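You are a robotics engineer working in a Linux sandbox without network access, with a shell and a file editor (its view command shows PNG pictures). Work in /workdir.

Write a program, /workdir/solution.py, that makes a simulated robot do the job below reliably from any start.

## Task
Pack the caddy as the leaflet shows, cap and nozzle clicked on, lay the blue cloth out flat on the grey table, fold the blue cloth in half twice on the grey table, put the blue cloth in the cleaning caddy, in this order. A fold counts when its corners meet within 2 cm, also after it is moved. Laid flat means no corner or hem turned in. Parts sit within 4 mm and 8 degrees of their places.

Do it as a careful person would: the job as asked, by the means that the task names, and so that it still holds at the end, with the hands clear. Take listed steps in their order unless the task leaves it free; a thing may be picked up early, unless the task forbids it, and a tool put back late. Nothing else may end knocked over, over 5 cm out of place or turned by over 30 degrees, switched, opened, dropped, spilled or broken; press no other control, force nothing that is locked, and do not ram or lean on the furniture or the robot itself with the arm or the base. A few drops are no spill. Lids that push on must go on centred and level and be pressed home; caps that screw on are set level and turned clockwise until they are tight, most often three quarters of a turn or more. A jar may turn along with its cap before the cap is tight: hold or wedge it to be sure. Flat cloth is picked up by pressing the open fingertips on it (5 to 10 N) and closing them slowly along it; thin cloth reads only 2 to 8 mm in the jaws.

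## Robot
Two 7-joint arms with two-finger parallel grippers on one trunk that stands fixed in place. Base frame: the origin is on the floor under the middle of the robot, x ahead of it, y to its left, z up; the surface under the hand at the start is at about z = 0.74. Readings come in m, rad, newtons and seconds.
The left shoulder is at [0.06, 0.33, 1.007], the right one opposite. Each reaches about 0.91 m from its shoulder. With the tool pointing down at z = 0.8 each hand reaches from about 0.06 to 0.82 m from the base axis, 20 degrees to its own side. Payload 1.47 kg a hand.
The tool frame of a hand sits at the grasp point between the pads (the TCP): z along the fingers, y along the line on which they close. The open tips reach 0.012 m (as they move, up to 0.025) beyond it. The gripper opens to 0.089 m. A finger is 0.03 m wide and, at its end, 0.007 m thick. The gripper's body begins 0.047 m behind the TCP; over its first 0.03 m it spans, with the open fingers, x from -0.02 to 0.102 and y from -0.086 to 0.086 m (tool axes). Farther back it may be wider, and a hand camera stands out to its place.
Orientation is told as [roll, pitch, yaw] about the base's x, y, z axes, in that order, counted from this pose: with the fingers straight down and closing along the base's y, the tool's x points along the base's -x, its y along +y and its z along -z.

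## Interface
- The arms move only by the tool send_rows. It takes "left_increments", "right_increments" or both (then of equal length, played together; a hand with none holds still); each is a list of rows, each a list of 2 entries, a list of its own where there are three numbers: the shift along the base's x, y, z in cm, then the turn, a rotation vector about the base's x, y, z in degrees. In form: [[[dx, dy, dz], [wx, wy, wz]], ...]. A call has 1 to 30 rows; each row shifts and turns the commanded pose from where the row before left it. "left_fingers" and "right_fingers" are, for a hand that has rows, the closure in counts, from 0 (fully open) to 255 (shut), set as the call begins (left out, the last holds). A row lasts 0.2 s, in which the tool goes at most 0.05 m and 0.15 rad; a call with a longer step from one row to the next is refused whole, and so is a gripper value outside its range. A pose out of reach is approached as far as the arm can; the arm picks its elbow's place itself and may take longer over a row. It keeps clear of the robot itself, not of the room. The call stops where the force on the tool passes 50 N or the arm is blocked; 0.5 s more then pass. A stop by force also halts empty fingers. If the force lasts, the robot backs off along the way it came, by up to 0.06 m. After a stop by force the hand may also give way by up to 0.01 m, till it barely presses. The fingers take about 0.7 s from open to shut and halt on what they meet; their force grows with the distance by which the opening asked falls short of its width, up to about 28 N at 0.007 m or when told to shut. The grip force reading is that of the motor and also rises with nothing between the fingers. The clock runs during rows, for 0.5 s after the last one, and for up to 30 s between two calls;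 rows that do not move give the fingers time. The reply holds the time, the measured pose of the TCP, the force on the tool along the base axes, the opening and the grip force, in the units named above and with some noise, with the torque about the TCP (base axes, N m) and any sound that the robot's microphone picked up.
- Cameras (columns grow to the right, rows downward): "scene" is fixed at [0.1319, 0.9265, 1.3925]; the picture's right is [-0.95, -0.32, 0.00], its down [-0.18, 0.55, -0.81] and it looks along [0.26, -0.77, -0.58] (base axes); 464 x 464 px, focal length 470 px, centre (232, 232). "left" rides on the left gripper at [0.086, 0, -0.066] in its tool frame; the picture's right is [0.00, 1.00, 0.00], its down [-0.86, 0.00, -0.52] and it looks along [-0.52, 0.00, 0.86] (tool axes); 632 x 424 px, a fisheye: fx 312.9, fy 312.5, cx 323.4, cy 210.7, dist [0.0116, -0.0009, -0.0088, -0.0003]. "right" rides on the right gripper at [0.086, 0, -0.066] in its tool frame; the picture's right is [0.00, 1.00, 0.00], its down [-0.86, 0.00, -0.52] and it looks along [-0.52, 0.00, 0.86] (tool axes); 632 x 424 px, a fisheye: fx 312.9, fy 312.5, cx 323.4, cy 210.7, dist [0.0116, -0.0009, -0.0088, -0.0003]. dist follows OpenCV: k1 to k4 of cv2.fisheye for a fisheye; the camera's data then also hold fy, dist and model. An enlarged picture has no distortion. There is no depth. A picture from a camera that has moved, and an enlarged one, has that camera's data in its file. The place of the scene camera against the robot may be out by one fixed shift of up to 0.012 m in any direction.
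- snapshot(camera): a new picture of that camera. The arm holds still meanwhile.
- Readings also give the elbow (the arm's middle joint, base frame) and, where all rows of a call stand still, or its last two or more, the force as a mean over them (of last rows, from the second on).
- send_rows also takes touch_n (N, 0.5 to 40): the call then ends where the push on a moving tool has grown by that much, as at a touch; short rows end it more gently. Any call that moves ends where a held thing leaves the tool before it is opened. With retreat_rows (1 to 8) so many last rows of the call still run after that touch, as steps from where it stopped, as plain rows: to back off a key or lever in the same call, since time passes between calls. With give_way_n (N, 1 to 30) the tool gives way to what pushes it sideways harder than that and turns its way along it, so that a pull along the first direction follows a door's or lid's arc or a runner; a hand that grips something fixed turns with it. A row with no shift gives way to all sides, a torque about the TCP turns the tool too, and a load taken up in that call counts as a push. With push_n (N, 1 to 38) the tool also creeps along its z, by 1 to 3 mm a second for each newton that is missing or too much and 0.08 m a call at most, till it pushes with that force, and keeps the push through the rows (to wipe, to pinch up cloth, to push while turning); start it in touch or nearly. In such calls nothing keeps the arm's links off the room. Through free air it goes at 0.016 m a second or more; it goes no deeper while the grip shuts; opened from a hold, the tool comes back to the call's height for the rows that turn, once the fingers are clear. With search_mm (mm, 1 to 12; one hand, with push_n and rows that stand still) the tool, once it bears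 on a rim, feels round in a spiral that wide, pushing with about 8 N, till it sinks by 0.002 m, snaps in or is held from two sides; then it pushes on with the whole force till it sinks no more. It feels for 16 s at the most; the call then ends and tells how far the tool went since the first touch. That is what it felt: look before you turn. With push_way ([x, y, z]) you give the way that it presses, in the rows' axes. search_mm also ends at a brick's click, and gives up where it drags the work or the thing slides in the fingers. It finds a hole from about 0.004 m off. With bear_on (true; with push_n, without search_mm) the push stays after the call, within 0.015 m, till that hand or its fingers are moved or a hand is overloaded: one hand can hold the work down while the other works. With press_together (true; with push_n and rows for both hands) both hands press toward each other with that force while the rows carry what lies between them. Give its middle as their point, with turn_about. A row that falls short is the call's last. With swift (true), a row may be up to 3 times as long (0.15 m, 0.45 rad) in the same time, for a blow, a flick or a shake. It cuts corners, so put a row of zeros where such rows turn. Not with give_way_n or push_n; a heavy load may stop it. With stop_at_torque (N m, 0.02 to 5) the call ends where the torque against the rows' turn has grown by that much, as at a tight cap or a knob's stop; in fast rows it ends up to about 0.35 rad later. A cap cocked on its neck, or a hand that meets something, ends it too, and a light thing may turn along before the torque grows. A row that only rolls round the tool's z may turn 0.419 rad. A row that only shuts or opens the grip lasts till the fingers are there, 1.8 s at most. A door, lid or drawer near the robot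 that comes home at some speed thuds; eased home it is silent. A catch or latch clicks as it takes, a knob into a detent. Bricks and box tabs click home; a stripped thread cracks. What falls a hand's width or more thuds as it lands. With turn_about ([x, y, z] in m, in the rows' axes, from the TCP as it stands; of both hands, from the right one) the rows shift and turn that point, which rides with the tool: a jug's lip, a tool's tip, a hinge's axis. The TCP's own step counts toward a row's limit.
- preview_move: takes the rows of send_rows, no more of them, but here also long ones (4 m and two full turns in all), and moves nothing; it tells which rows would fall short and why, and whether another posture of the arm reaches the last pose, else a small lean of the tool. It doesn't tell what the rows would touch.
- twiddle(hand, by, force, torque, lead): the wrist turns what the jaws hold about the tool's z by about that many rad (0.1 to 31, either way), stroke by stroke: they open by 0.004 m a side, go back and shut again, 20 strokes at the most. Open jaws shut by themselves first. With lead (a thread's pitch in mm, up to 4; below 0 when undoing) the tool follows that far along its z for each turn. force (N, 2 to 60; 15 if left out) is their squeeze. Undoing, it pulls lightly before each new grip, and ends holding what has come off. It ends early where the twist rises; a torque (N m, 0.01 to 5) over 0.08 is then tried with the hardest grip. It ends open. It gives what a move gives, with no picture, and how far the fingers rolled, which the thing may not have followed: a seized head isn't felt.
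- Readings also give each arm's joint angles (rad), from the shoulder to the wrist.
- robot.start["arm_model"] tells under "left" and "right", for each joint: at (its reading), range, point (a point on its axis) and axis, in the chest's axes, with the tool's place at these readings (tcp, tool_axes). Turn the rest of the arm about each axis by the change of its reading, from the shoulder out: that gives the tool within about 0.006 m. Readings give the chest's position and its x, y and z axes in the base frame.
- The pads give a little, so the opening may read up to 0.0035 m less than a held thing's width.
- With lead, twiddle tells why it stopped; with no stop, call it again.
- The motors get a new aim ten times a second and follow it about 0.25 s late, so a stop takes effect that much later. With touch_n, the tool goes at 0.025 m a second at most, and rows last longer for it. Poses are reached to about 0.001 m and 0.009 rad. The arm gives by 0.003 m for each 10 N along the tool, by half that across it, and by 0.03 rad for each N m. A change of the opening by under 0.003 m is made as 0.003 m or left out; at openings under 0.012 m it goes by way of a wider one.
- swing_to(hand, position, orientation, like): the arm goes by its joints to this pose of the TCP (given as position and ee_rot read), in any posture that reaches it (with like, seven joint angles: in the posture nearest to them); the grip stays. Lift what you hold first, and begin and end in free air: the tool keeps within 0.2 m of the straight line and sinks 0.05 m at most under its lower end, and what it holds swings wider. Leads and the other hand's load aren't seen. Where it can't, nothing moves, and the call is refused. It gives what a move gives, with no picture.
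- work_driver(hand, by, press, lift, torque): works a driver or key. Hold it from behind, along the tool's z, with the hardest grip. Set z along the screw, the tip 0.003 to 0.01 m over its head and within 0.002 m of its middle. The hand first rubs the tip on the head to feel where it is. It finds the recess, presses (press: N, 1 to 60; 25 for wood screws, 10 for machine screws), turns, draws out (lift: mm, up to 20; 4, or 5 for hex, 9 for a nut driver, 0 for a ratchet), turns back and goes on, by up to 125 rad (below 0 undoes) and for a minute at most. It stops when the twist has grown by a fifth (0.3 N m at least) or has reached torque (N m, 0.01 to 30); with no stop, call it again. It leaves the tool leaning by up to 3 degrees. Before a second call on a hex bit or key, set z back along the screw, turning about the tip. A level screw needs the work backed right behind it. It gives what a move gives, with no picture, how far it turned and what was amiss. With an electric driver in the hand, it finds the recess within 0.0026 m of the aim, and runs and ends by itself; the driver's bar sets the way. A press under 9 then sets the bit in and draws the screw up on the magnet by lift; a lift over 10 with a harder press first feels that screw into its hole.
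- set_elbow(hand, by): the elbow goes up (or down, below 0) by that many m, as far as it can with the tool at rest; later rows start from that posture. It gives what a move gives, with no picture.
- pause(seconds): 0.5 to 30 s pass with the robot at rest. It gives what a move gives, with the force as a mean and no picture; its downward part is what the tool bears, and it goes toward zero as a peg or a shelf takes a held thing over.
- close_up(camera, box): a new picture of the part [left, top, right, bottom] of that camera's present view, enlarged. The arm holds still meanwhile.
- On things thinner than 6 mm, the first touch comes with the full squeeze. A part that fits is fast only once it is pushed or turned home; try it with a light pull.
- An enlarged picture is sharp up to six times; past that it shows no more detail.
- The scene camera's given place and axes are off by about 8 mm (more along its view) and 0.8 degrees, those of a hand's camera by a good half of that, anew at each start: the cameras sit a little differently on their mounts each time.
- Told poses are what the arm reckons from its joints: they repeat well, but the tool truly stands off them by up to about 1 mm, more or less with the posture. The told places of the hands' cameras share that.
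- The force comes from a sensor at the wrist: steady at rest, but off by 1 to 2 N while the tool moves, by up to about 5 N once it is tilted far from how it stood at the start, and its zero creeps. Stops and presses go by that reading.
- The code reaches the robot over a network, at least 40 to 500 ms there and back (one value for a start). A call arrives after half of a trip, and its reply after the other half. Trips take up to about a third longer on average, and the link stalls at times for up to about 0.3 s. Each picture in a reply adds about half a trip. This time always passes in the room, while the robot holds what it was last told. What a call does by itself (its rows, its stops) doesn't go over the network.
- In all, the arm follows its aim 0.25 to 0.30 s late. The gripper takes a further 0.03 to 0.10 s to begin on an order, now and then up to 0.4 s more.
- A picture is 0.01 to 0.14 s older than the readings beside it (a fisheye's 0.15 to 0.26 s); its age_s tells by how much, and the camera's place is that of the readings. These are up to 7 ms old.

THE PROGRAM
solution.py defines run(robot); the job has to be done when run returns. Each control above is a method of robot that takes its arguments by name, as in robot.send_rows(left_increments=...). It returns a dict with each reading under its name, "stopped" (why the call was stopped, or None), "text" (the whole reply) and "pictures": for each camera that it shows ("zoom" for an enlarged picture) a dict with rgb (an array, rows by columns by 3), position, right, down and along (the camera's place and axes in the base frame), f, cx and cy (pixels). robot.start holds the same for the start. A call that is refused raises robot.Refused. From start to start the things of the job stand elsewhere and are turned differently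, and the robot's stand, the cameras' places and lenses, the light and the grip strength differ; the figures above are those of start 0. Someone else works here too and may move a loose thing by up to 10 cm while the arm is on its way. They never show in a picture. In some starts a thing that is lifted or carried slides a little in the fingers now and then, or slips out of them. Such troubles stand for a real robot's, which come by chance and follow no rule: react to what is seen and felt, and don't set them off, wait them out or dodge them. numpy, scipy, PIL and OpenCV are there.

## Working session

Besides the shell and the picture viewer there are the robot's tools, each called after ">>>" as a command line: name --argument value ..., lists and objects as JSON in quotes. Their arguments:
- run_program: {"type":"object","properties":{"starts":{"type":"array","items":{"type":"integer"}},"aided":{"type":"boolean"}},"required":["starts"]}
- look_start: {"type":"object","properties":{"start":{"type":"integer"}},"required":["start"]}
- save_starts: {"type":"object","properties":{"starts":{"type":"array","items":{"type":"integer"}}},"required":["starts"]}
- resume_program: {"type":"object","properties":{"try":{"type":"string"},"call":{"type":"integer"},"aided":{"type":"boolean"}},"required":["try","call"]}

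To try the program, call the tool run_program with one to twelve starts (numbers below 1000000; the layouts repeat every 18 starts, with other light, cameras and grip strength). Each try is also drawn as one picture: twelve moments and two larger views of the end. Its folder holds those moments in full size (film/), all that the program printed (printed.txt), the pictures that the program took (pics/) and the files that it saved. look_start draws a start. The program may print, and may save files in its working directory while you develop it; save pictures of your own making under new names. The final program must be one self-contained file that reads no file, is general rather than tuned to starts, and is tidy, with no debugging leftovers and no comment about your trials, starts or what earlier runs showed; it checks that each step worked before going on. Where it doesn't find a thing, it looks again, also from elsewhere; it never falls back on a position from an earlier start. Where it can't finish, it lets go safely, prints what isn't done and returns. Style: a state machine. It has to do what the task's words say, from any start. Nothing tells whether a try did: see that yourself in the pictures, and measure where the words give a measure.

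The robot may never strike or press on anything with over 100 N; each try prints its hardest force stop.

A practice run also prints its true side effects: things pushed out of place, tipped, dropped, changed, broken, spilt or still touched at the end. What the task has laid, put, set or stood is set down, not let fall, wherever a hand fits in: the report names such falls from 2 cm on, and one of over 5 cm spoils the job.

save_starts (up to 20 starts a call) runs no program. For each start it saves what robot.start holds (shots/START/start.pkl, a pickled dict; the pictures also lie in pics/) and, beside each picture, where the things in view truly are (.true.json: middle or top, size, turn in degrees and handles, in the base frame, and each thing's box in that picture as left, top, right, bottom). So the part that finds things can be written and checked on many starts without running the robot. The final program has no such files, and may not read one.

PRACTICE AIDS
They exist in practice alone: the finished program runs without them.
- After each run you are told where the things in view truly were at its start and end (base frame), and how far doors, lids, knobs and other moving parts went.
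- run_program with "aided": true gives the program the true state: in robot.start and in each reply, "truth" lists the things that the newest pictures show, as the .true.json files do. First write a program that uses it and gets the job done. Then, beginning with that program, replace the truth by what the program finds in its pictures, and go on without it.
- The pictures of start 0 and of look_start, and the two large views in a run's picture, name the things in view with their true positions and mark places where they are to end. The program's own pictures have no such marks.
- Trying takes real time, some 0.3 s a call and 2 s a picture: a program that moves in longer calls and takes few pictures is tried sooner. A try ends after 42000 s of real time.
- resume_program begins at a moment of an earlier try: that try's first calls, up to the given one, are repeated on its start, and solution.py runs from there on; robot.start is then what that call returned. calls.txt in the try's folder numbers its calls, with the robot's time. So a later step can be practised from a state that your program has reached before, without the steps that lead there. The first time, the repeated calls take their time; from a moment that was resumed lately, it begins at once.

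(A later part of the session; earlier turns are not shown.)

View /workdir/v/a.png

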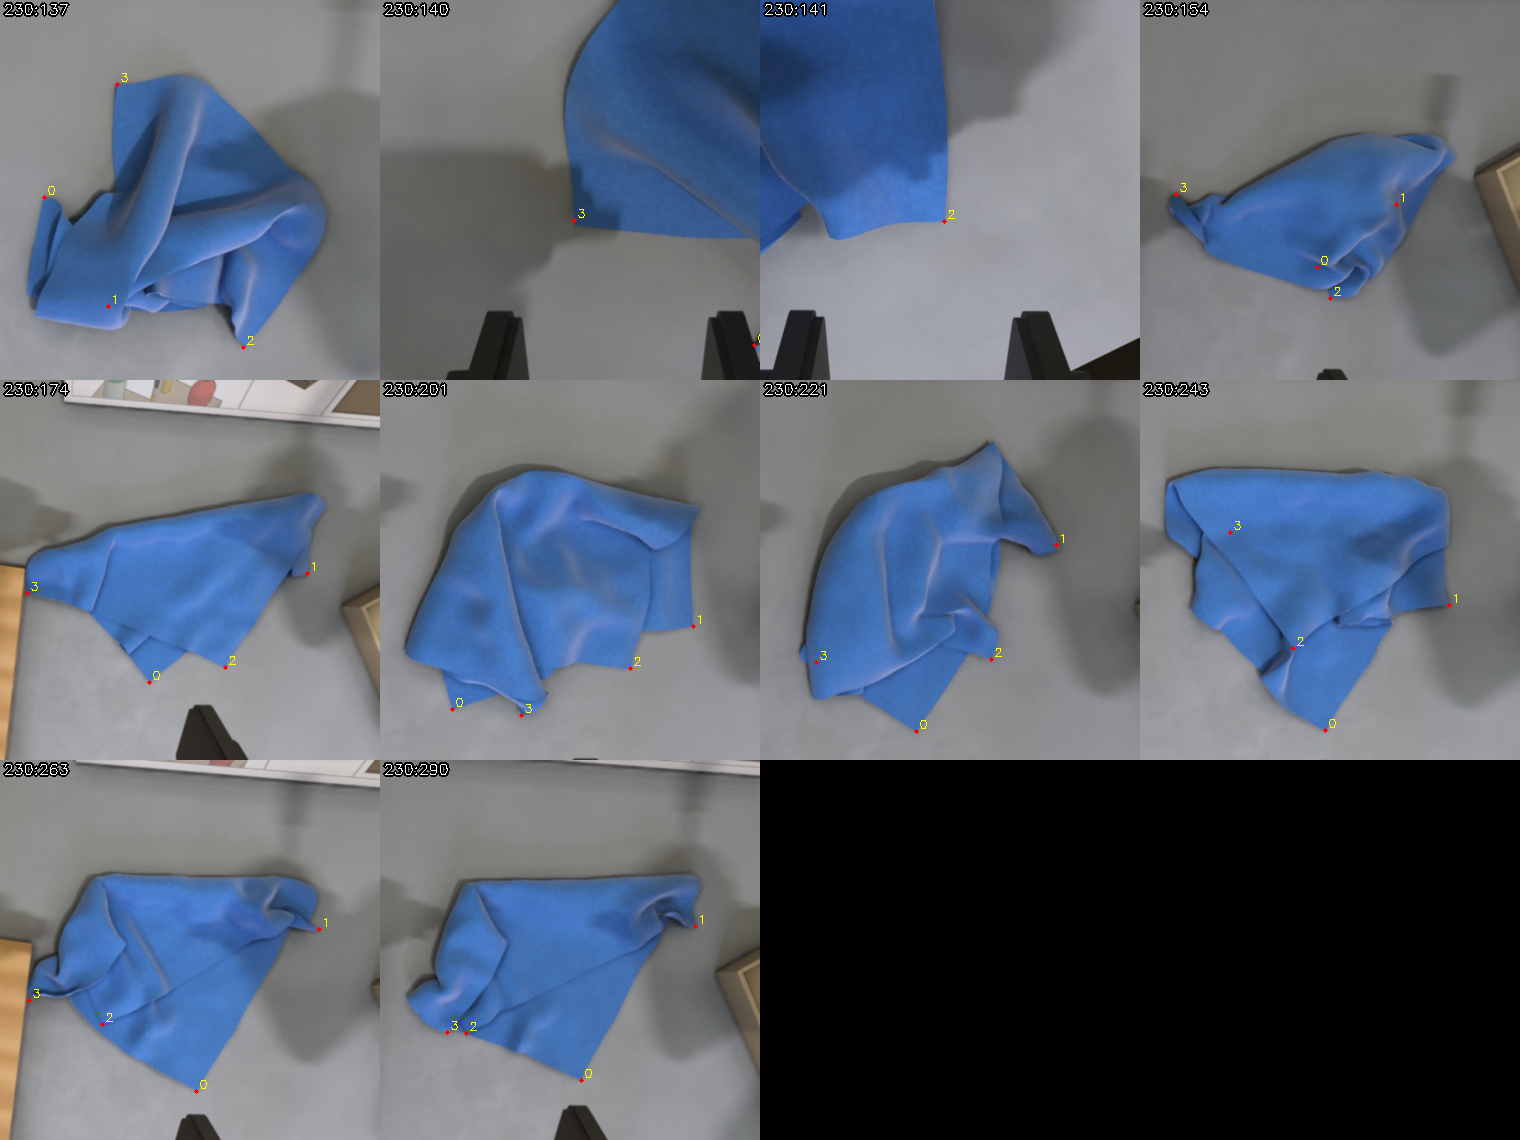

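```bash
cd /workdir && for r in 04[5-9] 05 06 07; do python3 t/cs.py $r; done | sed 's/ sk.*//; s/ F1.*/ OK/; s/\. //g' | awk '{split($1,a,"_"); n=gsub(/ L/," L"); l=a[2]%18; c[l]++; if(n==0&&NF<2) {c[l]--; next}; h[n]++; if(n>=3||/TR/||/LOST/) print "lay" l, $0} END{for(k in h) print "lays",k,h[k]}' | sort -V | cut -c1-130; python3 - <<'EOF'
import re,glob,collections
c=collections.defaultdict(lambda:[0,0])
for f in sorted(glob.glob('/workdir/runs/0[4-9]*/log.txt')):
    if int(f.split('/')[3][:3])<40: continue
    L=re.findall(r'^#\d+ t=\d+ real=\d+ ([A-Z_]+) gaps (\S+) (\S+)',open(f).read(),re.M)
    for a,b in zip(L,L[1:]):
        if a[0]=='HANG_CLOTH':
            for i in(1,2):
                k=min(round(float(a[i])*5)/5,4.); c[k][0]+=1; c[k][1]+=float(b[i])<.8
print({k:c[k] for k in sorted(c)})
EOF
```

```text
lay3 047_57 T L251 T L185 T L265 T L278
lay3 048_75 T L251 T L198 T L342 T L320 OK
lay6 049_24 T L237 T L315 T L316 T L319 T L324 T L324 T
lay6 051_78 T L235 T L349 LOST T L218 T L229 T L312
lay8 045_44 T L319 T L221 T L332
lay12 059_138 T L246 T L295 T L318 OK
lay14 055_122 T L350 LOST T L179 T L236 T L194 T L303 OK
lay14 062_140 T L350 LOST D D D T L262 T T T
lay14 067_176 T TR T L229 T L240 T L279 T L326
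lay14 071_230 T TR T L274 T L193 T L179 T L217 T L290 T L228 T
lays 1 108
lays 2 36
lays 3 3
lays 4 3
lays 6 4
{0.8: [1, 1], 1.2: [2, 2], 1.6: [9, 3], 2.0: [10, 0], 2.2: [25, 0], 2.4: [292, 0], 2.6: [22, 1], 2.8: [74, 0], 3.0: [3, 0], 3.2: [17, 0], 3.4: [1, 0], 3.6: [6, 0], 4.0: [16, 0]}
```

```bash
cd /workdir && ls && cp -r src src_071 2>/dev/null; wc -l src/* && cat mkf.sh && ls runs | tail -3
```

```text
__pycache__
exp
lc.sh
lg.sh
mk.sh
mkf.sh
mkp.sh
mkx.sh
mont.py
pics
runs
s2.sh
s3.sh
shots
solution.py
src
src_045
src_047
src_048
src_049
src_051
src_052
src_056
src_060
src_061
src_063
src_064pre
src_067
src_068
src_069
src_0800
src_1130
src_1600
start0
summ.sh
t
tab.py
v
   284 src/a_base.py
   255 src/b_sight.py
   467 src/c_parts.py
    14 src/camx.py
   144 src/d_room.py
    40 src/dev.py
    51 src/dev2.py
   185 src/e_plan.py
   446 src/f_cloth.py
   610 src/g_pack.py
   547 src/h_fold.py
    11 src/i_run.py
    57 src/xlib.py
  3111 total
#!/bin/bash
cd /workdir; cat src/a_base.py src/b_sight.py src/c_parts.py src/d_room.py src/e_plan.py src/f_cloth.py src/g_pack.py src/h_fold.py src/i_run.py > solution.py; python3 -m py_compile solution.py
071_start233
071_start234
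071_start242
```

```bash
cd /workdir && sed -n 1,420p src/h_fold.py
```

```text
# ---------------------------------------------------------------- folding the cloth

STEPS = ("pack the caddy", "lay the cloth out flat", "fold the cloth once", "fold the cloth twice",
         "put the cloth in the caddy")


class Folder(Packer):
    """The states that lay the cloth flat, fold it twice and put it in the caddy."""

    def __init__(self, robot):
        super().__init__(robot)
        self.hem = self.quad = self.open_side = self.overhanging = None
        self.pinches, self.lower_corners, self.misleading = {}, {}, []
        self.cloth_centre, self.skew, self.steps_done = np.array([0.44, 0.0, TABLE]), 0.0, 0

    def after_packing(self):
        self.steps_done = 1
        if self.room.cloth.any():
            self.cloth_centre = GRID[self.room.cloth].mean(0)
        return self.find_corners

    def holds_cloth(self, hands):
        return all(0.0008 < self.body.gap(hand) < 0.016 for hand in hands)

    def planner(self):
        return ClothPlanner(self.body, self.room)

    def outline(self, hand, point, radius):
        return Outline(self.cameras.look(hand, point + radius * SPOKES, 0.0))

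    def note_cloth(self, outline):
        """Takes the cloth's place from an outline, and tells whether that is where it was expected."""
        before = self.cloth_centre
        if outline.area > 0.005:
            self.cloth_centre = at_height(outline.points.mean(0), TABLE)
            self.room.cloth = paint(np.zeros(GRID.shape[:2], np.float32), outline.points, 1) > 0
        return outline.area > 0.005 and np.linalg.norm(self.cloth_centre - before) < 0.06

    def look_at_folded(self, radius):
        """Notes the cloth's four sides as seen from straight above, and gives its outline; the other hand meanwhile
        looks where the caddy is."""
        for _ in range(3):
            x, y, _ = self.cloth_centre
            caddy = self.room.slabs[CADDY].centre
            self.travel({"left": overhead(max(x, 0.32), y, 0.99 + radius, 20),
                         "right": overhead(caddy[0], min(caddy[1], y - 0.33))}, gaps=BOTH_OPEN)
            outline = self.outline("left", self.cloth_centre, radius)
            if outline.seen.mean() < 0.9:
                outline = Outline(self.cameras.look("left"))
            if self.note_cloth(outline):
                break
        self.see_slab(CADDY, self.cameras.look("right"))
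        self.quad = outline.quad
        return outline

    def hover(self, poses, gap=FULL_GAP):
        """Takes the hands over those poses; if the arms get in each other's way, the farther hand goes first."""
        goals = {hand: (at_height(p, 0.86), R) for hand, (p, R) in poses.items()}
        return (self.travel(goals, gaps=dict.fromkeys(goals, gap))
                or all(self.travel({hand: goals[hand]}) for hand in sorted(goals, key=lambda hand: -goals[hand][0][0])))

    def see_pinch(self, hand, pinch, within):
        return self.outline(hand, pinch.point, within + 0.045).pinch_near(pinch, within)

    def see_corner(self, hand, corner):
        """The outline from close by, if that shows a corner of the folded cloth where it was."""
        outline = self.outline(hand, corner.point, 0.07)
        tip = outline.points[(outline.points @ corner.outward).argmax()]
        return outline if np.linalg.norm(tip - corner.point) < 0.025 else None

    def trust(self, pinch):
        """A place's score, less for each time that a try near it came to nothing."""
        return pinch.score - 0.5 * sum(np.linalg.norm(pinch.point - point) < 0.015 for point in self.misleading)

    def find_corners(self):
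        """Looks at the crumpled cloth from both sides, and picks two places on one hem to lift it by."""
        self.attempt("find two corners of the cloth", 12)
        x, y, _ = self.cloth_centre
        x = max(min(x, GRID[self.room.cloth, 0].min(initial=1) + 0.12), 0.34)
        self.room.cloth_top, self.steps_done = TABLE + 0.075, 1
        self.travel({hand: overhead(x, y + 0.15 * side, 1.14, 22) for hand, side in SIDE.items()}, gaps=BOTH_OPEN)
        wide = {hand: self.cameras.look(hand) for hand in HANDS}
        self.see_slab(CADDY, wide["right"])
        self.see_slab(BOARD, wide["left"])
        whole = max((Outline(view) for view in wide.values()), key=lambda outline: outline.area)
        if not self.note_cloth(whole):
            return self.find_corners if whole.area > 0.005 else self.find_cloth
        planner = self.planner()
        cramped = planner.flat_place(1)[1] < 0.006
        if cramped and BOARD in self.room.slabs and not self.attempts["make room for the cloth"]:
            return self.widen_gap
        outlines = {hand: Outline(self.cameras.look(hand, whole.points[::10], 0.02)) for hand in HANDS}
        return self.choose_hem(planner, outlines)

    def whole_hems(self, outlines):
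        """Pairs of corners, with how likely each is the two ends of a hem that runs counter-clockwise (1)
        or clockwise (-1) from the right hand's to the left hand's."""
        outline = outlines["left"]
        for left, right, way in product(*(outlines[hand].corners[:5] for hand in HANDS), (1, -1)):
            start, apart = outline.index_of(right.point), np.linalg.norm(left.point - right.point)
            length = way * (outline.index_of(left.point) - start) % len(outline.points)
            if 250 < length < 400 and 0.15 < apart < CLOTH_SIDE + 0.02 and left.point[1] > right.point[1] - 0.08:
                pinches = {"left": left.pinch(left.edges[int(way < 0)]),
                           "right": right.pinch(right.edges[int(way > 0)])}
                trusts, straight = [self.trust(pinch) for pinch in pinches.values()], apart > max(0.32, length / 1100)
                wheeled = abs(unit(left.point - right.point)[0])
                merit = (min(trusts) + 0.3 * sum(trusts) + (0.6 - 0.6 * wheeled if straight else -0.3 - 0.6 * (way < 0))
                         - 50 * max(outline.hollow(start, way * length) - 0.012, 0) - 0.02 * max(length - 365, 0))
                yield merit, way, pinches, 0.135

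    def part_hems(self, outlines):
        """Corners, each with a place some way along a hem that leads off from it, and how likely that hem is free."""
        for (hand, outline), way in product(outlines.items(), (1, -1)):
            spin = -SIDE[hand] * way
            for corner, length in product(outline.corners[:3], range(150, 300, 10)):
                start = outline.index_of(corner.point)
                held, short = corner.pinch(corner.edges[int(spin > 0)]), outline.hem_at(start + spin * length, spin)
                if short and (held.point - short.point)[1] * SIDE[hand] > -0.05:
                    merit = (self.trust(held) + self.trust(short) + length / 400 + 0.3 - 0.4 * (way < 0)
                             - 40 * max(outline.hollow(start, spin * length) - 0.005, 0))
                    yield 0.2 * merit, way, {hand: held, other(hand): short}, max(0.0004 * length, 0.08)

    def choose_hem(self, planner, outlines):
        """Takes the likeliest hem that the hands can get at and lift, and finds where it is to be laid. The cloth is
        first drawn clear where the good ones lie too close to something, or moved by one hand where there is none."""
        places, crowded, single = {}, None, None
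        hems = sorted([*self.whole_hems(outlines), *self.part_hems(outlines)], key=lambda hem: -hem[0])
        for merit, way, pinches, half in hems[:80]:
            if crowded and merit < 0.9:
                break
            short_hands = tuple(hand for hand in HANDS if not pinches[hand].at_corner)
            if way not in places:
                places[way], _ = planner.flat_place(way)
            self.hem, self.pinches = replace(places[way], half=half, short_hands=short_hands), pinches
            poses, _ = holding_poses(pinches)
            routes = {hand: [pinches[hand].pose()] + route for hand, route in hoisting(poses, self.hem).items()}
            if hands_apart(poses) > 0.025 and planner.ease([routes], 0.04, 0.11)[0] > 0.02:
                return self.take_hem
            free = [hand for hand in HANDS if planner.ease([{hand: routes[hand][:1]}], 0.04)[0] > 0.02]
            if free:
                hand = max(free, key=lambda hand: self.trust(pinches[hand]))
                single = single or (self.hem, {hand: pinches[hand]})
                if len(free) == 1 and merit > 0.33 and self.attempts["draw the cloth clear"] < 3:
                    crowded = crowded or (self.hem, {hand: pinches[hand]})
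        if single is None:
            return self.find_corners
        self.hem, self.pinches = crowded or single
        return self.draw_clear if crowded else self.take_one_place

    def draw_clear(self):
        """Presses the fingertips on the place that is free, and draws the cloth towards that hand's side."""
        self.attempt("draw the cloth clear", 3)
        (hand, pinch), = self.pinches.items()
        p, R = pinch.pose(0.02, -0.008)
        towards = unit(SIDE[hand] * self.hem.line + 2 * (self.hem.middle - self.cloth_centre))
        shifts = np.linspace(0, 0.085, 18)[:, None] * towards
        way = shifts[max(self.planner().free_run(p, R, shifts) - 1, 0)]
        self.park(other(hand))
        if self.hover({hand: (p, R)}, 0.02) and self.see_pinch(hand, pinch, 0.025):
            self.go({hand: [(p + z * UP, R) for z in (0.06, 0.03, 0.008)]}, 0.02)
            self.go({hand: [(p, R)] * 3}, push_n=5)
            self.shift([hand], [way], 0.008, push_n=5)
            self.shift([hand], [0.02 * UP, 0.08 * UP], 0.02)
            self.cloth_centre = self.cloth_centre + way / 2
        return self.find_corners

    def find_cloth(self):
        x, y = LOOKOUTS[self.attempt("find the cloth", 6) % len(LOOKOUTS)]
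        self.note_cloth(Outline(self.look_down_on(x, y)))
        return self.find_corners

    def widen_gap(self):
        """Pushes the end of the board that is in the cloth's way a little aside."""
        self.attempt("make room for the cloth", 1)
        board = self.room.slabs[BOARD]
        side = np.sign(board.own(self.room.slabs[CADDY].centre)[0])
        self.push_board(side, {along: 5 * board.place([0, along, 0])[1] for along in (-0.11, -0.08, 0.08, 0.11)}, 0.06)
        return self.find_corners

    def pinch_hem(self, pinches):
        """Pinches those places after a close look, and tells whether all are then held; if not, none is."""
        todo = {hand: pinch for hand, pinch in pinches.items() if not self.holds_cloth([hand])}
        for gap, outside, within in ((0.04, 0.005, 0.025), (0.05, 0.01, 0.04)):
            if not self.hover({hand: pinch.pose() for hand, pinch in todo.items()}, gap):
                break
            seen = {hand: self.see_pinch(hand, pinch, within) for hand, pinch in todo.items()}
            if None in seen.values():
                self.misleading += [todo[hand].point for hand in todo if seen[hand] is None]
                break
            poses = {hand: pinch.pose(gap, outside) for hand, pinch in seen.items()}
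            self.go({hand: [(p + z * UP, R) for z in (0.06, 0.03, 0.008)] for hand, (p, R) in poses.items()}, 0.02)
            self.go({hand: [pose] * 3 for hand, pose in poses.items()}, push_n=7)
            self.shift(seen, [0.0005 * UP] * 2, gap=0)
            todo = {hand: seen[hand] for hand in seen if not self.holds_cloth([hand])}
            if not todo:
                return True
            self.shift(todo, [0.02 * UP, 0.06 * UP], 0.02)
        self.misleading += [pinch.point for pinch in todo.values()]
        for hand in set(pinches) - set(todo):
            self.body.move(hand, at_height(self.body.at(hand), 0.803), step=0.02)
            self.let_cloth_go([hand], pinches[hand].out)
        return False

    def let_cloth_go(self, hands, out):
        """Opens while moving outward, so that the pinched pleat unrolls."""
        self.shift(hands, [0.05 * out, 0.05 * out + 0.03 * UP], 0.025, 0.05)

    def take_hem(self):
        poses, first = holding_poses(self.pinches)
        if first is not None:
            if not self.pinch_hem({first: self.pinches[first]}):
                return self.find_corners
            self.shift([first], [poses[first][0] - self.pinches[first].pose()[0]], 0.02)
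        return self.hang_cloth if self.pinch_hem(self.pinches) else self.find_corners

    def take_one_place(self):
        self.park(other(*self.pinches))
        return self.trail_cloth if self.pinch_hem(self.pinches) else self.find_corners

    def trail_cloth(self):
        """Draws a cloth that only one hand holds across the middle of the free table, to be taken up anew."""
        self.attempt("move the cloth to the middle of the table", 4)
        for hand in [hand for hand in HANDS if self.holds_cloth([hand])][:1]:
            route = [replace(self.hem, half=half).poses(0, z)[hand] for half, z in TRAILING]
            self.shift([hand], [0.04 * UP])
            self.park(other(hand))
            self.body.follow({hand: self.body.rows_along(hand, self.body.way_round(hand, *route[0]), 0.035)})
            self.go({hand: route}, 0.03)
            self.let_cloth_go([hand], self.hem.out)
            self.cloth_centre, self.misleading = self.hem.middle, []
        return self.find_corners

    def hang_cloth(self):
        """Lifts the cloth till it hangs free, and stretches the hem between the hands; one that is held short of
        a corner is to be laid that much less to that side."""
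        tries = self.attempt("lay the cloth flat", 7)
        self.go(hoisting({hand: self.body.pose(hand) for hand in HANDS}, self.hem))
        if self.holds_cloth(HANDS) and self.hem.short_hands != HANDS:
            self.go(replace(self.hem, half=0.175).routes(LAYING[:1]), touch_n=2)
        if not self.holds_cloth(HANDS):
            return self.trail_cloth
        self.hem.half = np.linalg.norm(self.body.at("left") - self.body.at("right")) / 2 - 0.002
        aside = sum(SIDE[hand] for hand in self.hem.short_hands) * (self.hem.half - Hem.half)
        self.hem.middle = self.hem.middle + aside * self.hem.line
        return self.brush_out if tries > 2 and tries % 2 else self.draw_out

    def brush_out(self):
        """Drags the lower hem over the table on its other face, which opens a corner that stays turned under."""
        self.go(self.hem.routes(BRUSHING[:1] * 4), 0.035)
        self.go(self.hem.routes(BRUSHING[1:] + LAYING[:1] * 4), 0.03)
        return self.draw_out

    def draw_out(self):
        """Draws the hanging cloth out over the table, and lets its hem go."""
        self.go(self.hem.routes(LAYING), 0.035)
        self.let_cloth_go(HANDS, self.hem.out)
        self.cloth_centre, self.misleading = self.hem.middle, []
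        return self.check_flat

    def check_flat(self):
        self.look_at_folded(0.24)
        if self.quad is None or not self.quad.is_flat(0.009 + 0.0015 * self.attempts["lay the cloth flat"]):
            return self.find_corners
        self.room.cloth_top, self.steps_done = TABLE + 0.03, 2
        return self.first_fold

    def first_fold(self):
        """Lifts the cloth by a hem, and turns it so that the hands can later take an end of the strip side by side."""
        self.attempt("fold the cloth", 5)
        planner = self.planner()
        self.hem = planner.strip_place()
        out = planner.side_to_lift(self.quad, self.hem)
        self.skew = self.quad.skew(out)
        if not self.pinch_hem(self.quad.pinches(out)):
            return self.check_flat
        self.hem.half = np.linalg.norm(self.body.at("left") - self.body.at("right")) / 2
        self.go(peeling({hand: self.body.pose(hand) for hand in HANDS}, self.quad.centre, self.hem), 0.035)
        return self.lay_half

    def lay_half(self):
        """Drags the lower hem over the table till its corners trail, lays half of the cloth down and looks where they
        lie; it is lifted again if one of them is turned in."""
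        hem, tries = self.hem, self.attempt("lay half of the cloth down", 15)
        self.body.still(HANDS, 2)
        self.go(hem.routes(HALVING[1:]), 0.03)
        if not self.holds_cloth(HANDS):
            return self.put_cloth_down
        self.lower_corners, whole = {}, True
        for hand, side in SIDE.items():
            expected = Corner(hem.middle + side * CLOTH_SIDE / 2 * hem.line, np.array([-hem.out, -side * hem.line]))
            outline = self.outline(hand, expected.point, 0.09)
            seen = outline.square_corner(expected, 0.05)
            self.lower_corners[hand] = (seen or expected).point
            whole &= seen is not None and outline.distance_to(seen.point) < 0.013
        if whole or tries % 3 == 0:
            return self.close_first_fold
        self.go(hem.routes([(-0.1, 0.95), (0.0, 1.1), HALVING[0]]), 0.035)
        return self.lay_half

    def put_cloth_down(self):
        """Lets a cloth that one hand has lost down on the table, to be laid out anew."""
        self.go({hand: [(at_height(self.body.at(hand), 0.815), None)] for hand in HANDS}, 0.03)
        self.let_cloth_go(HANDS, self.hem.out)
        self.cloth_centre = self.hem.middle
        return self.find_corners

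    def close_first_fold(self):
        """Brings the held corners down on the lower ones, sharing the cloth's skew out along and across. At the far end
        the lower layer is always left standing out a little, so that the second fold can get under it."""
        along = max(self.skew / 3, 0.0035)
        across = np.clip(min(self.skew - along, self.skew / 2), -0.001, 0.007)
        targets = [self.lower_corners[hand] + (0.001 + side * across) * self.hem.out
                   + (along - side * INSET) * self.hem.line for hand, side in SIDE.items()]
        line = unit(at_height(targets[0] - targets[1], 0))
        self.hem = Hem(np.mean(targets, axis=0), line, np.cross(UP, line), self.hem.half)
        self.go(self.hem.routes([(-0.057, 0.825), (-0.045, 0.81)]), 0.02)
        self.let_cloth_go(HANDS, self.hem.out)
        self.cloth_centre, self.open_side = self.hem.middle - CLOTH_SIDE / 4 * self.hem.out, self.hem.out
        return self.check_first_fold

    def check_first_fold(self):
        self.look_at_folded(0.22)
        if self.quad is None or not self.quad.measures(CLOTH_SIDE + 0.004, CLOTH_SIDE / 2, 0.022):
            return self.unfold if self.quad else self.find_corners
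        self.steps_done, self.open_side = 3, self.quad.normal(self.open_side)
        return self.second_fold

    def pinch_end(self, corner, end, beyond, level, force):
        """Pinches an end of the folded cloth with the hands side by side, and tells whether both hold it. The outer
        fingers come down that far beyond its hem, at that level, and plough it up against the inner ones."""
        gap, lean = 0.048, turn(np.radians(4) * np.cross(UP, end))
        across = np.cross(end, UP) * np.sign(np.cross(end, UP) @ self.open_side)
        tips = {hand: (at_height(place + beyond * end, level), lean @ tool_axes(azimuth_of(camera)))
                for hand, (place, camera) in side_by_side(corner.point, end, across).items()}
        poses = {hand: (by_tip(tip, R, gap, end), R) for hand, (tip, R) in tips.items()}
        self.hover({hand: (p + (0.02 if hand == "right" else 0.1) * R[:, 0], R) for hand, (p, R) in poses.items()})
        outline = self.see_corner("right", corner)
        if outline is None:
            return False
        aside = outline.stray(corner.point, across, -end, 0.02, 0.05)
        poses = {hand: (p + aside, R) for hand, (p, R) in poses.items()}
        sinking = {hand: [(p + z * UP, R) for z in (0.07, 0.012, 0.003)] for hand, (p, R) in poses.items()}
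        self.go(sinking, 0.025, gap)
        if not all(self.body.is_at(hand, p + 0.003 * UP, R, 0.006) for hand, (p, R) in poses.items()):
            self.shift(HANDS, [0.08 * UP])
            return False
        self.go({hand: [(p - 0.001 * UP, R)] * 3 for hand, (p, R) in poses.items()}, push_n=force)
        for share in (2 / 3, 1 / 3):
            self.shift(HANDS, [-gap / 6 * end], gap=share * gap, push_n=force)
        self.shift(HANDS, [-0.005 * end + 0.001 * UP] * 2, gap=0)
        return self.holds_cloth(HANDS) or self.let_end_go(end)

    def let_end_go(self, end):
        """Lifts the end a little and draws it out straight while the fingers open."""
        self.shift(HANDS, [0.01 * end + 0.03 * UP], 0.015)
        self.let_cloth_go(HANDS, end)

    def second_fold(self):
        """Takes both layers at the far end, from the table up. A pleat that is too thin has only the upper layer, and
        one that is too thick has the lower hem jammed under the pad, from where it would slip."""
        tries, end = self.attempt("fold the cloth again", 9), self.quad.normal(np.cross(UP, self.open_side))
        if not self.pinch_end(self.quad.corner(self.open_side + 2 * end), end, 0.005, TABLE + 0.0003, 5):
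            return self.check_first_fold
        if tries % 3 and not all(thin < self.body.gap(hand) < thick for hand, (thin, thick) in DOUBLE_PLEAT.items()):
            self.let_end_go(end)
            return self.check_first_fold
        return self.close_second_fold

    def close_second_fold(self):
        """Turns the end over, looks where the near corner's sides run by now, and wipes the held hems on to them.
        The thinner the pleat, the farther the flap reaches once it has unrolled."""
        end = self.quad.normal(np.cross(UP, self.open_side))
        across, target = np.cross(end, UP), self.quad.corner(self.open_side - 2 * end).point
        goal = target + (0.0475 - min(self.body.gap("right"), 0.009)) * end + (0.001 - TAKE_FROM_SIDE) * across
        way = at_height(goal - self.body.at("right"), 0)
        arc = ((0.02, 0.02), (0.2, 0.09), (0.5, 0.12), (0.8, 0.075))
        self.shift(HANDS, [share * way + z * UP for share, z in arc], 0.025)
        outline = self.outline("right", target, 0.08)
        goal += outline.stray(target, across, end, 0.05, 0.08) + outline.stray(target, -end, -across, 0.02, 0.05)
        way = at_height(goal, 0.781) - self.body.at("right")
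        self.shift(HANDS, [way + 0.012 * end + 0.015 * UP, way], 0.02)
        self.shift(HANDS, [-0.065 * end, -0.07 * end + 0.03 * UP], 0.02, 0.03)
        poses = {hand: self.body.pose(hand) for hand in HANDS}
        self.go({hand: [(p + 0.06 * R[:, 0] + 0.07 * UP, R)] for hand, (p, R) in poses.items()})
        self.cloth_centre = target + CLOTH_SIDE / 4 * (end - across)
        return self.check_second_fold

    def check_second_fold(self):
        outline, side = self.look_at_folded(0.15), CLOTH_SIDE / 2 + 0.003
        if self.quad is None or not self.quad.measures(side, side, 0.025) or outline.has_ear():
            return self.unfold if self.quad else self.find_corners
        self.steps_done, self.open_side = 4, self.quad.normal(self.open_side)
        return self.push_to_edge

    def unfold(self):
        """Takes a badly folded cloth by its top layer alone, so that it falls open as it is lifted."""
        self.attempt("unfold the cloth", 3)
        self.steps_done, end = 1, self.quad.normal(np.cross(self.open_side, UP))
        if not self.pinch_end(self.quad.corner(self.open_side + 2 * end), end, -0.012, TABLE + 0.007, 3):
            return self.check_second_fold
        hem, _ = self.planner().flat_place(-1)
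        self.hem = replace(hem, middle=hem.middle + [0, TAKE_APART / 2 - Hem.half, 0], half=TAKE_APART / 2,
                           short_hands=HANDS)
        return self.hang_cloth

    def open_corner(self):
        """The corner of the twice folded cloth at which its own four corners lie."""
        return self.quad.corner(self.open_side + np.cross(self.open_side, UP))

    def push_to_edge(self):
        """The right hand's lower pad waits below the table's edge, and the left hand's open fingers push the folded
        cloth by its far side till its open corner stands out over that pad."""
        self.attempt("bring the cloth to the table's edge", 6)
        corner, forward = self.open_corner().point, self.quad.normal(np.cross(self.open_side, UP))
        back = np.mean([self.quad.corner(side * self.open_side - forward).point for side in (1, -1)], axis=0)
        touch = at_height(back - 0.011 * forward, TABLE + tip_length(FULL_GAP) + 0.0015)
        R = tool_axes(azimuth_of(-forward))
```

```bash
cd /workdir && sed -n 420,550p src/h_fold.py; cat src/i_run.py; ls -d src_071 || cp -r src src_071; ls -d src_07*
```

```text
        def short_of_edge(point, x=NEAR_EDGE - OVERHANG):
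            return max((x - point[0]) / forward[0], 0) * forward

        def waiting(y, z=TABLE - 0.0195):
            return under_edge(NEAR_EDGE - 0.006, y + 0.011, z)

        beside = (corner + short_of_edge(corner))[1] - 0.04
        if not self.travel({"left": (at_height(touch - 0.016 * forward, 0.86), R), "right": waiting(beside, 0.82)},
                           gaps={"left": FULL_GAP, "right": 0.08}):
            return self.check_second_fold
        if not self.see_corner("left", self.quad.corner(self.open_side - forward)):
            return self.check_second_fold
        sinking = [under_edge(NEAR_EDGE - 0.009, beside, TABLE + z) for z in (0.015, -0.005)] + [waiting(beside)] * 2
        self.go({"left": [(touch - 0.016 * forward + z * UP, R) for z in (0.02, 0.002, 0, 0)], "right": sinking}, 0.02)
        push = short_of_edge(corner, NEAR_EDGE + 0.005)
        for _ in range(4):
            touch, corner = touch + push, corner + push
            step = 0.012 if push[0] < -0.03 else 0.005
            self.go({"right": [waiting((corner + short_of_edge(corner))[1])], "left": [(touch, R)]}, step)
            self.cloth_centre = corner + CLOTH_SIDE / 4 * (-forward - self.open_side)
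            corner = self.see_overhang(corner)
            if corner is None:
                break
            push = short_of_edge(corner)
            if push[0] > -0.005:
                self.overhanging = corner
                return self.take_folded
        return self.leave_edge

    def see_overhang(self, expected):
        """The open corner as the right hand sees it from the side: how near the layers reach, and how far to the right.
        Narrow streaks and separate patches don't count, since the table's rim and the floor may look blue too."""
        view = self.cameras.look("right", expected, 0.05)
        _, patches, stats, _ = cv2.connectedComponentsWithStats(np.uint8(view.coloured("blue")))
        disc = cv2.getStructuringElement(cv2.MORPH_ELLIPSE, (int(0.005 / view.grain(expected)) | 1,) * 2)
        largest = 1 + np.argmax(np.r_[stats[1:, cv2.CC_STAT_AREA], 0])
        blue = cv2.morphologyEx(np.uint8(patches == largest), cv2.MORPH_OPEN, disc)
        points = view.on_level(np.argwhere(blue)[:, ::-1], CLOTH_LEVEL)
        points = points[np.linalg.norm(points - expected, axis=1) < 0.05]
        if len(points) < 100:
            return None
        x = points[:, 0].min()
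        return np.array([x, points[points[:, 0] < x + 0.015, 1].min(), CLOTH_LEVEL])

    def leave_edge(self):
        """Takes the hands up from the table's edge and apart, to look at the folded cloth anew."""
        left, right = (self.body.at(hand) for hand in HANDS)
        self.go({"left": [(left + [0.004, 0, 0.004], None), (at_height(left, 0.87), None),
                          (at_height(left + [0, 0.1, 0], 0.95), None)],
                 "right": [(right + [-0.004, 0, 0.004], None), (at_height(right - [0.004, 0, 0], 0.87), None),
                           (at_height(right + [0.1, -0.08, 0], 0.95), tool_axes(-np.pi / 2))]}, 0.025)
        return self.check_second_fold

    def take_folded(self):
        """Raises the pad under the open corner, slides it in while the left hand holds against, and takes the four
        layers by their faces; then lifts a little and looks whether one of them has stayed behind."""
        tries, corner = self.attempt("pick up the folded cloth", 4), self.overhanging
        y, inside = corner[1] + 0.011, (NEAR_EDGE + 0.007, corner[1] + 0.011, TABLE + 0.005, 38)
        rising = [(NEAR_EDGE - 0.006, y, TABLE + z, lean) for z, lean in ((-0.019, 30), (-0.004, 33), (0.004, 38))]
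        self.go({"right": [under_edge(*station) for station in rising + [inside]]}, 0.005)
        if not self.body.is_at("right", *under_edge(*inside), 0.004):
            return self.leave_edge
        for gap in (0.055, 0.035, 0.018, 0.0):
            self.go({"right": [under_edge(*inside, max(gap, 0.006))]}, gap=gap)
        self.shift(["left"], [[0.012, 0, 0], [0.012, 0, 0.1]], 0.025)
        p, R = self.body.pose("right")
        self.go({"right": [(p + [0.004, 0, 0.02], R), (p + [0.035, 0.012, 0.07], R)]}, 0.015)
        patch = corner + box_points((0.015, 0.035), (0.012, 0.04), (0, 0), 0.003)
        view = self.cameras.look("right", corner, 0.06)
        left_behind = tries <= 2 and np.nanmean(view.sample(view.coloured("blue"), patch)) > 0.4
        if self.holds_cloth(["right"]) and not left_behind:
            return self.hoist_folded
        self.go({"right": [(p + [0.012, 0, 0.02], R), (p + [0.008, 0, 0.003], R)]}, 0.015)
        self.shift(["right"], [np.zeros(3), [-0.03, 0, 0.012], [-0.04, 0, 0.08]], 0.015, 0.04)
        return self.leave_edge

    def hoist_folded(self):
        """Lifts the cloth till it hangs by that corner."""
        p, R = self.body.pose("right")
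        self.travel({"left": overhead(*LOOKOUTS[0])})
        hanging = p + [0.085, 0, 0.23]
        self.go({"right": [(p + [0.035, 0, 0.06], R), (hanging, tool_axes(-np.pi / 2)),
                           (at_height(hanging, STOWING[0][1]), None)]}, 0.03)
        return self.stow_folded

    def stow_folded(self):
        """Carries the cloth to the caddy, looks whether that is still in its place, and draws it into the tray."""
        self.attempt("find the caddy's tray", 6)
        (route, way), before = self.planner().stowing(), self.room.slabs[CADDY].place(CADDY.outline)
        self.body.follow({"right": self.body.rows_along("right", self.body.way_round("right", *route[0]), 0.035)})
        self.body.still(["right"], 2)
        if not self.holds_cloth(["right"]):
            return self.find_corners
        view = self.cameras.look("right")
        self.confirm_slab(CADDY, view, view.coloured("blue")) or self.see_slab(CADDY, view)
        if np.abs(self.room.slabs[CADDY].place(CADDY.outline) - before).max() > 0.012:
            return self.stow_folded
        self.go({"right": route}, 0.025)
        if not self.body.is_at("right", *route[-1], 0.015):
            raise GiveUp("the hand doesn't get down into the caddy's tray")
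        self.shift(["right"], [0.012 * way + 0.004 * UP, 0.03 * way + 0.03 * UP, 0.03 * way + 0.08 * UP], 0.015, 0.035)
        return self.check_stowed

    def check_stowed(self):
        """Looks whether the cloth lies within the tray and still has its folded size."""
        caddy = self.room.slabs[CADDY]
        tray = caddy.place(CADDY.pockets[0].mean(0))
        self.travel({"right": overhead(*tray[:2], 1.1, 20)}, gaps={"right": FULL_GAP})
        outline = Outline(self.cameras.look("right", tray + 0.17 * SPOKES, 0.0), HOLE_FLOOR + 0.008)
        own = caddy.own(outline.points[::10])
        beyond = np.abs(own - CADDY.pockets[0].mean(0)) - np.ptp(CADDY.pockets[0], axis=0) / 2
        if outline.area < 0.7 * (CLOTH_SIDE / 2) ** 2 or beyond[:, :2].max() > 0.015:
            raise GiveUp("the cloth doesn't lie within the caddy's tray")
        self.steps_done = 5
        return self.finish

    def finish(self):
        for hand in HANDS:
            with suppress(GiveUp):
                self.park(hand)

    def let_everything_go(self):
        """Lowers what the hands hold till it rests on something, opens them and takes them clear."""
        for hand in (hand for hand in HANDS if 0.0008 < self.body.gap(hand) < 0.055 and self.body.grips(hand)):
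            self.body.move(hand, at_height(self.body.at(hand), LOW), step=0.01, touch_n=3)
            self.let_go(hand, FULL_GAP)
        self.finish()


def run(robot):
    job = Folder(robot)
    state = job.look_round
    try:
        while state is not None:
            state = state()
    except (GiveUp, robot.Refused) as reason:
        job.let_everything_go()
        print(f"Stopped: {reason}. Not done: {'; '.join(STEPS[job.steps_done:])}.")
src_071
src_071
```

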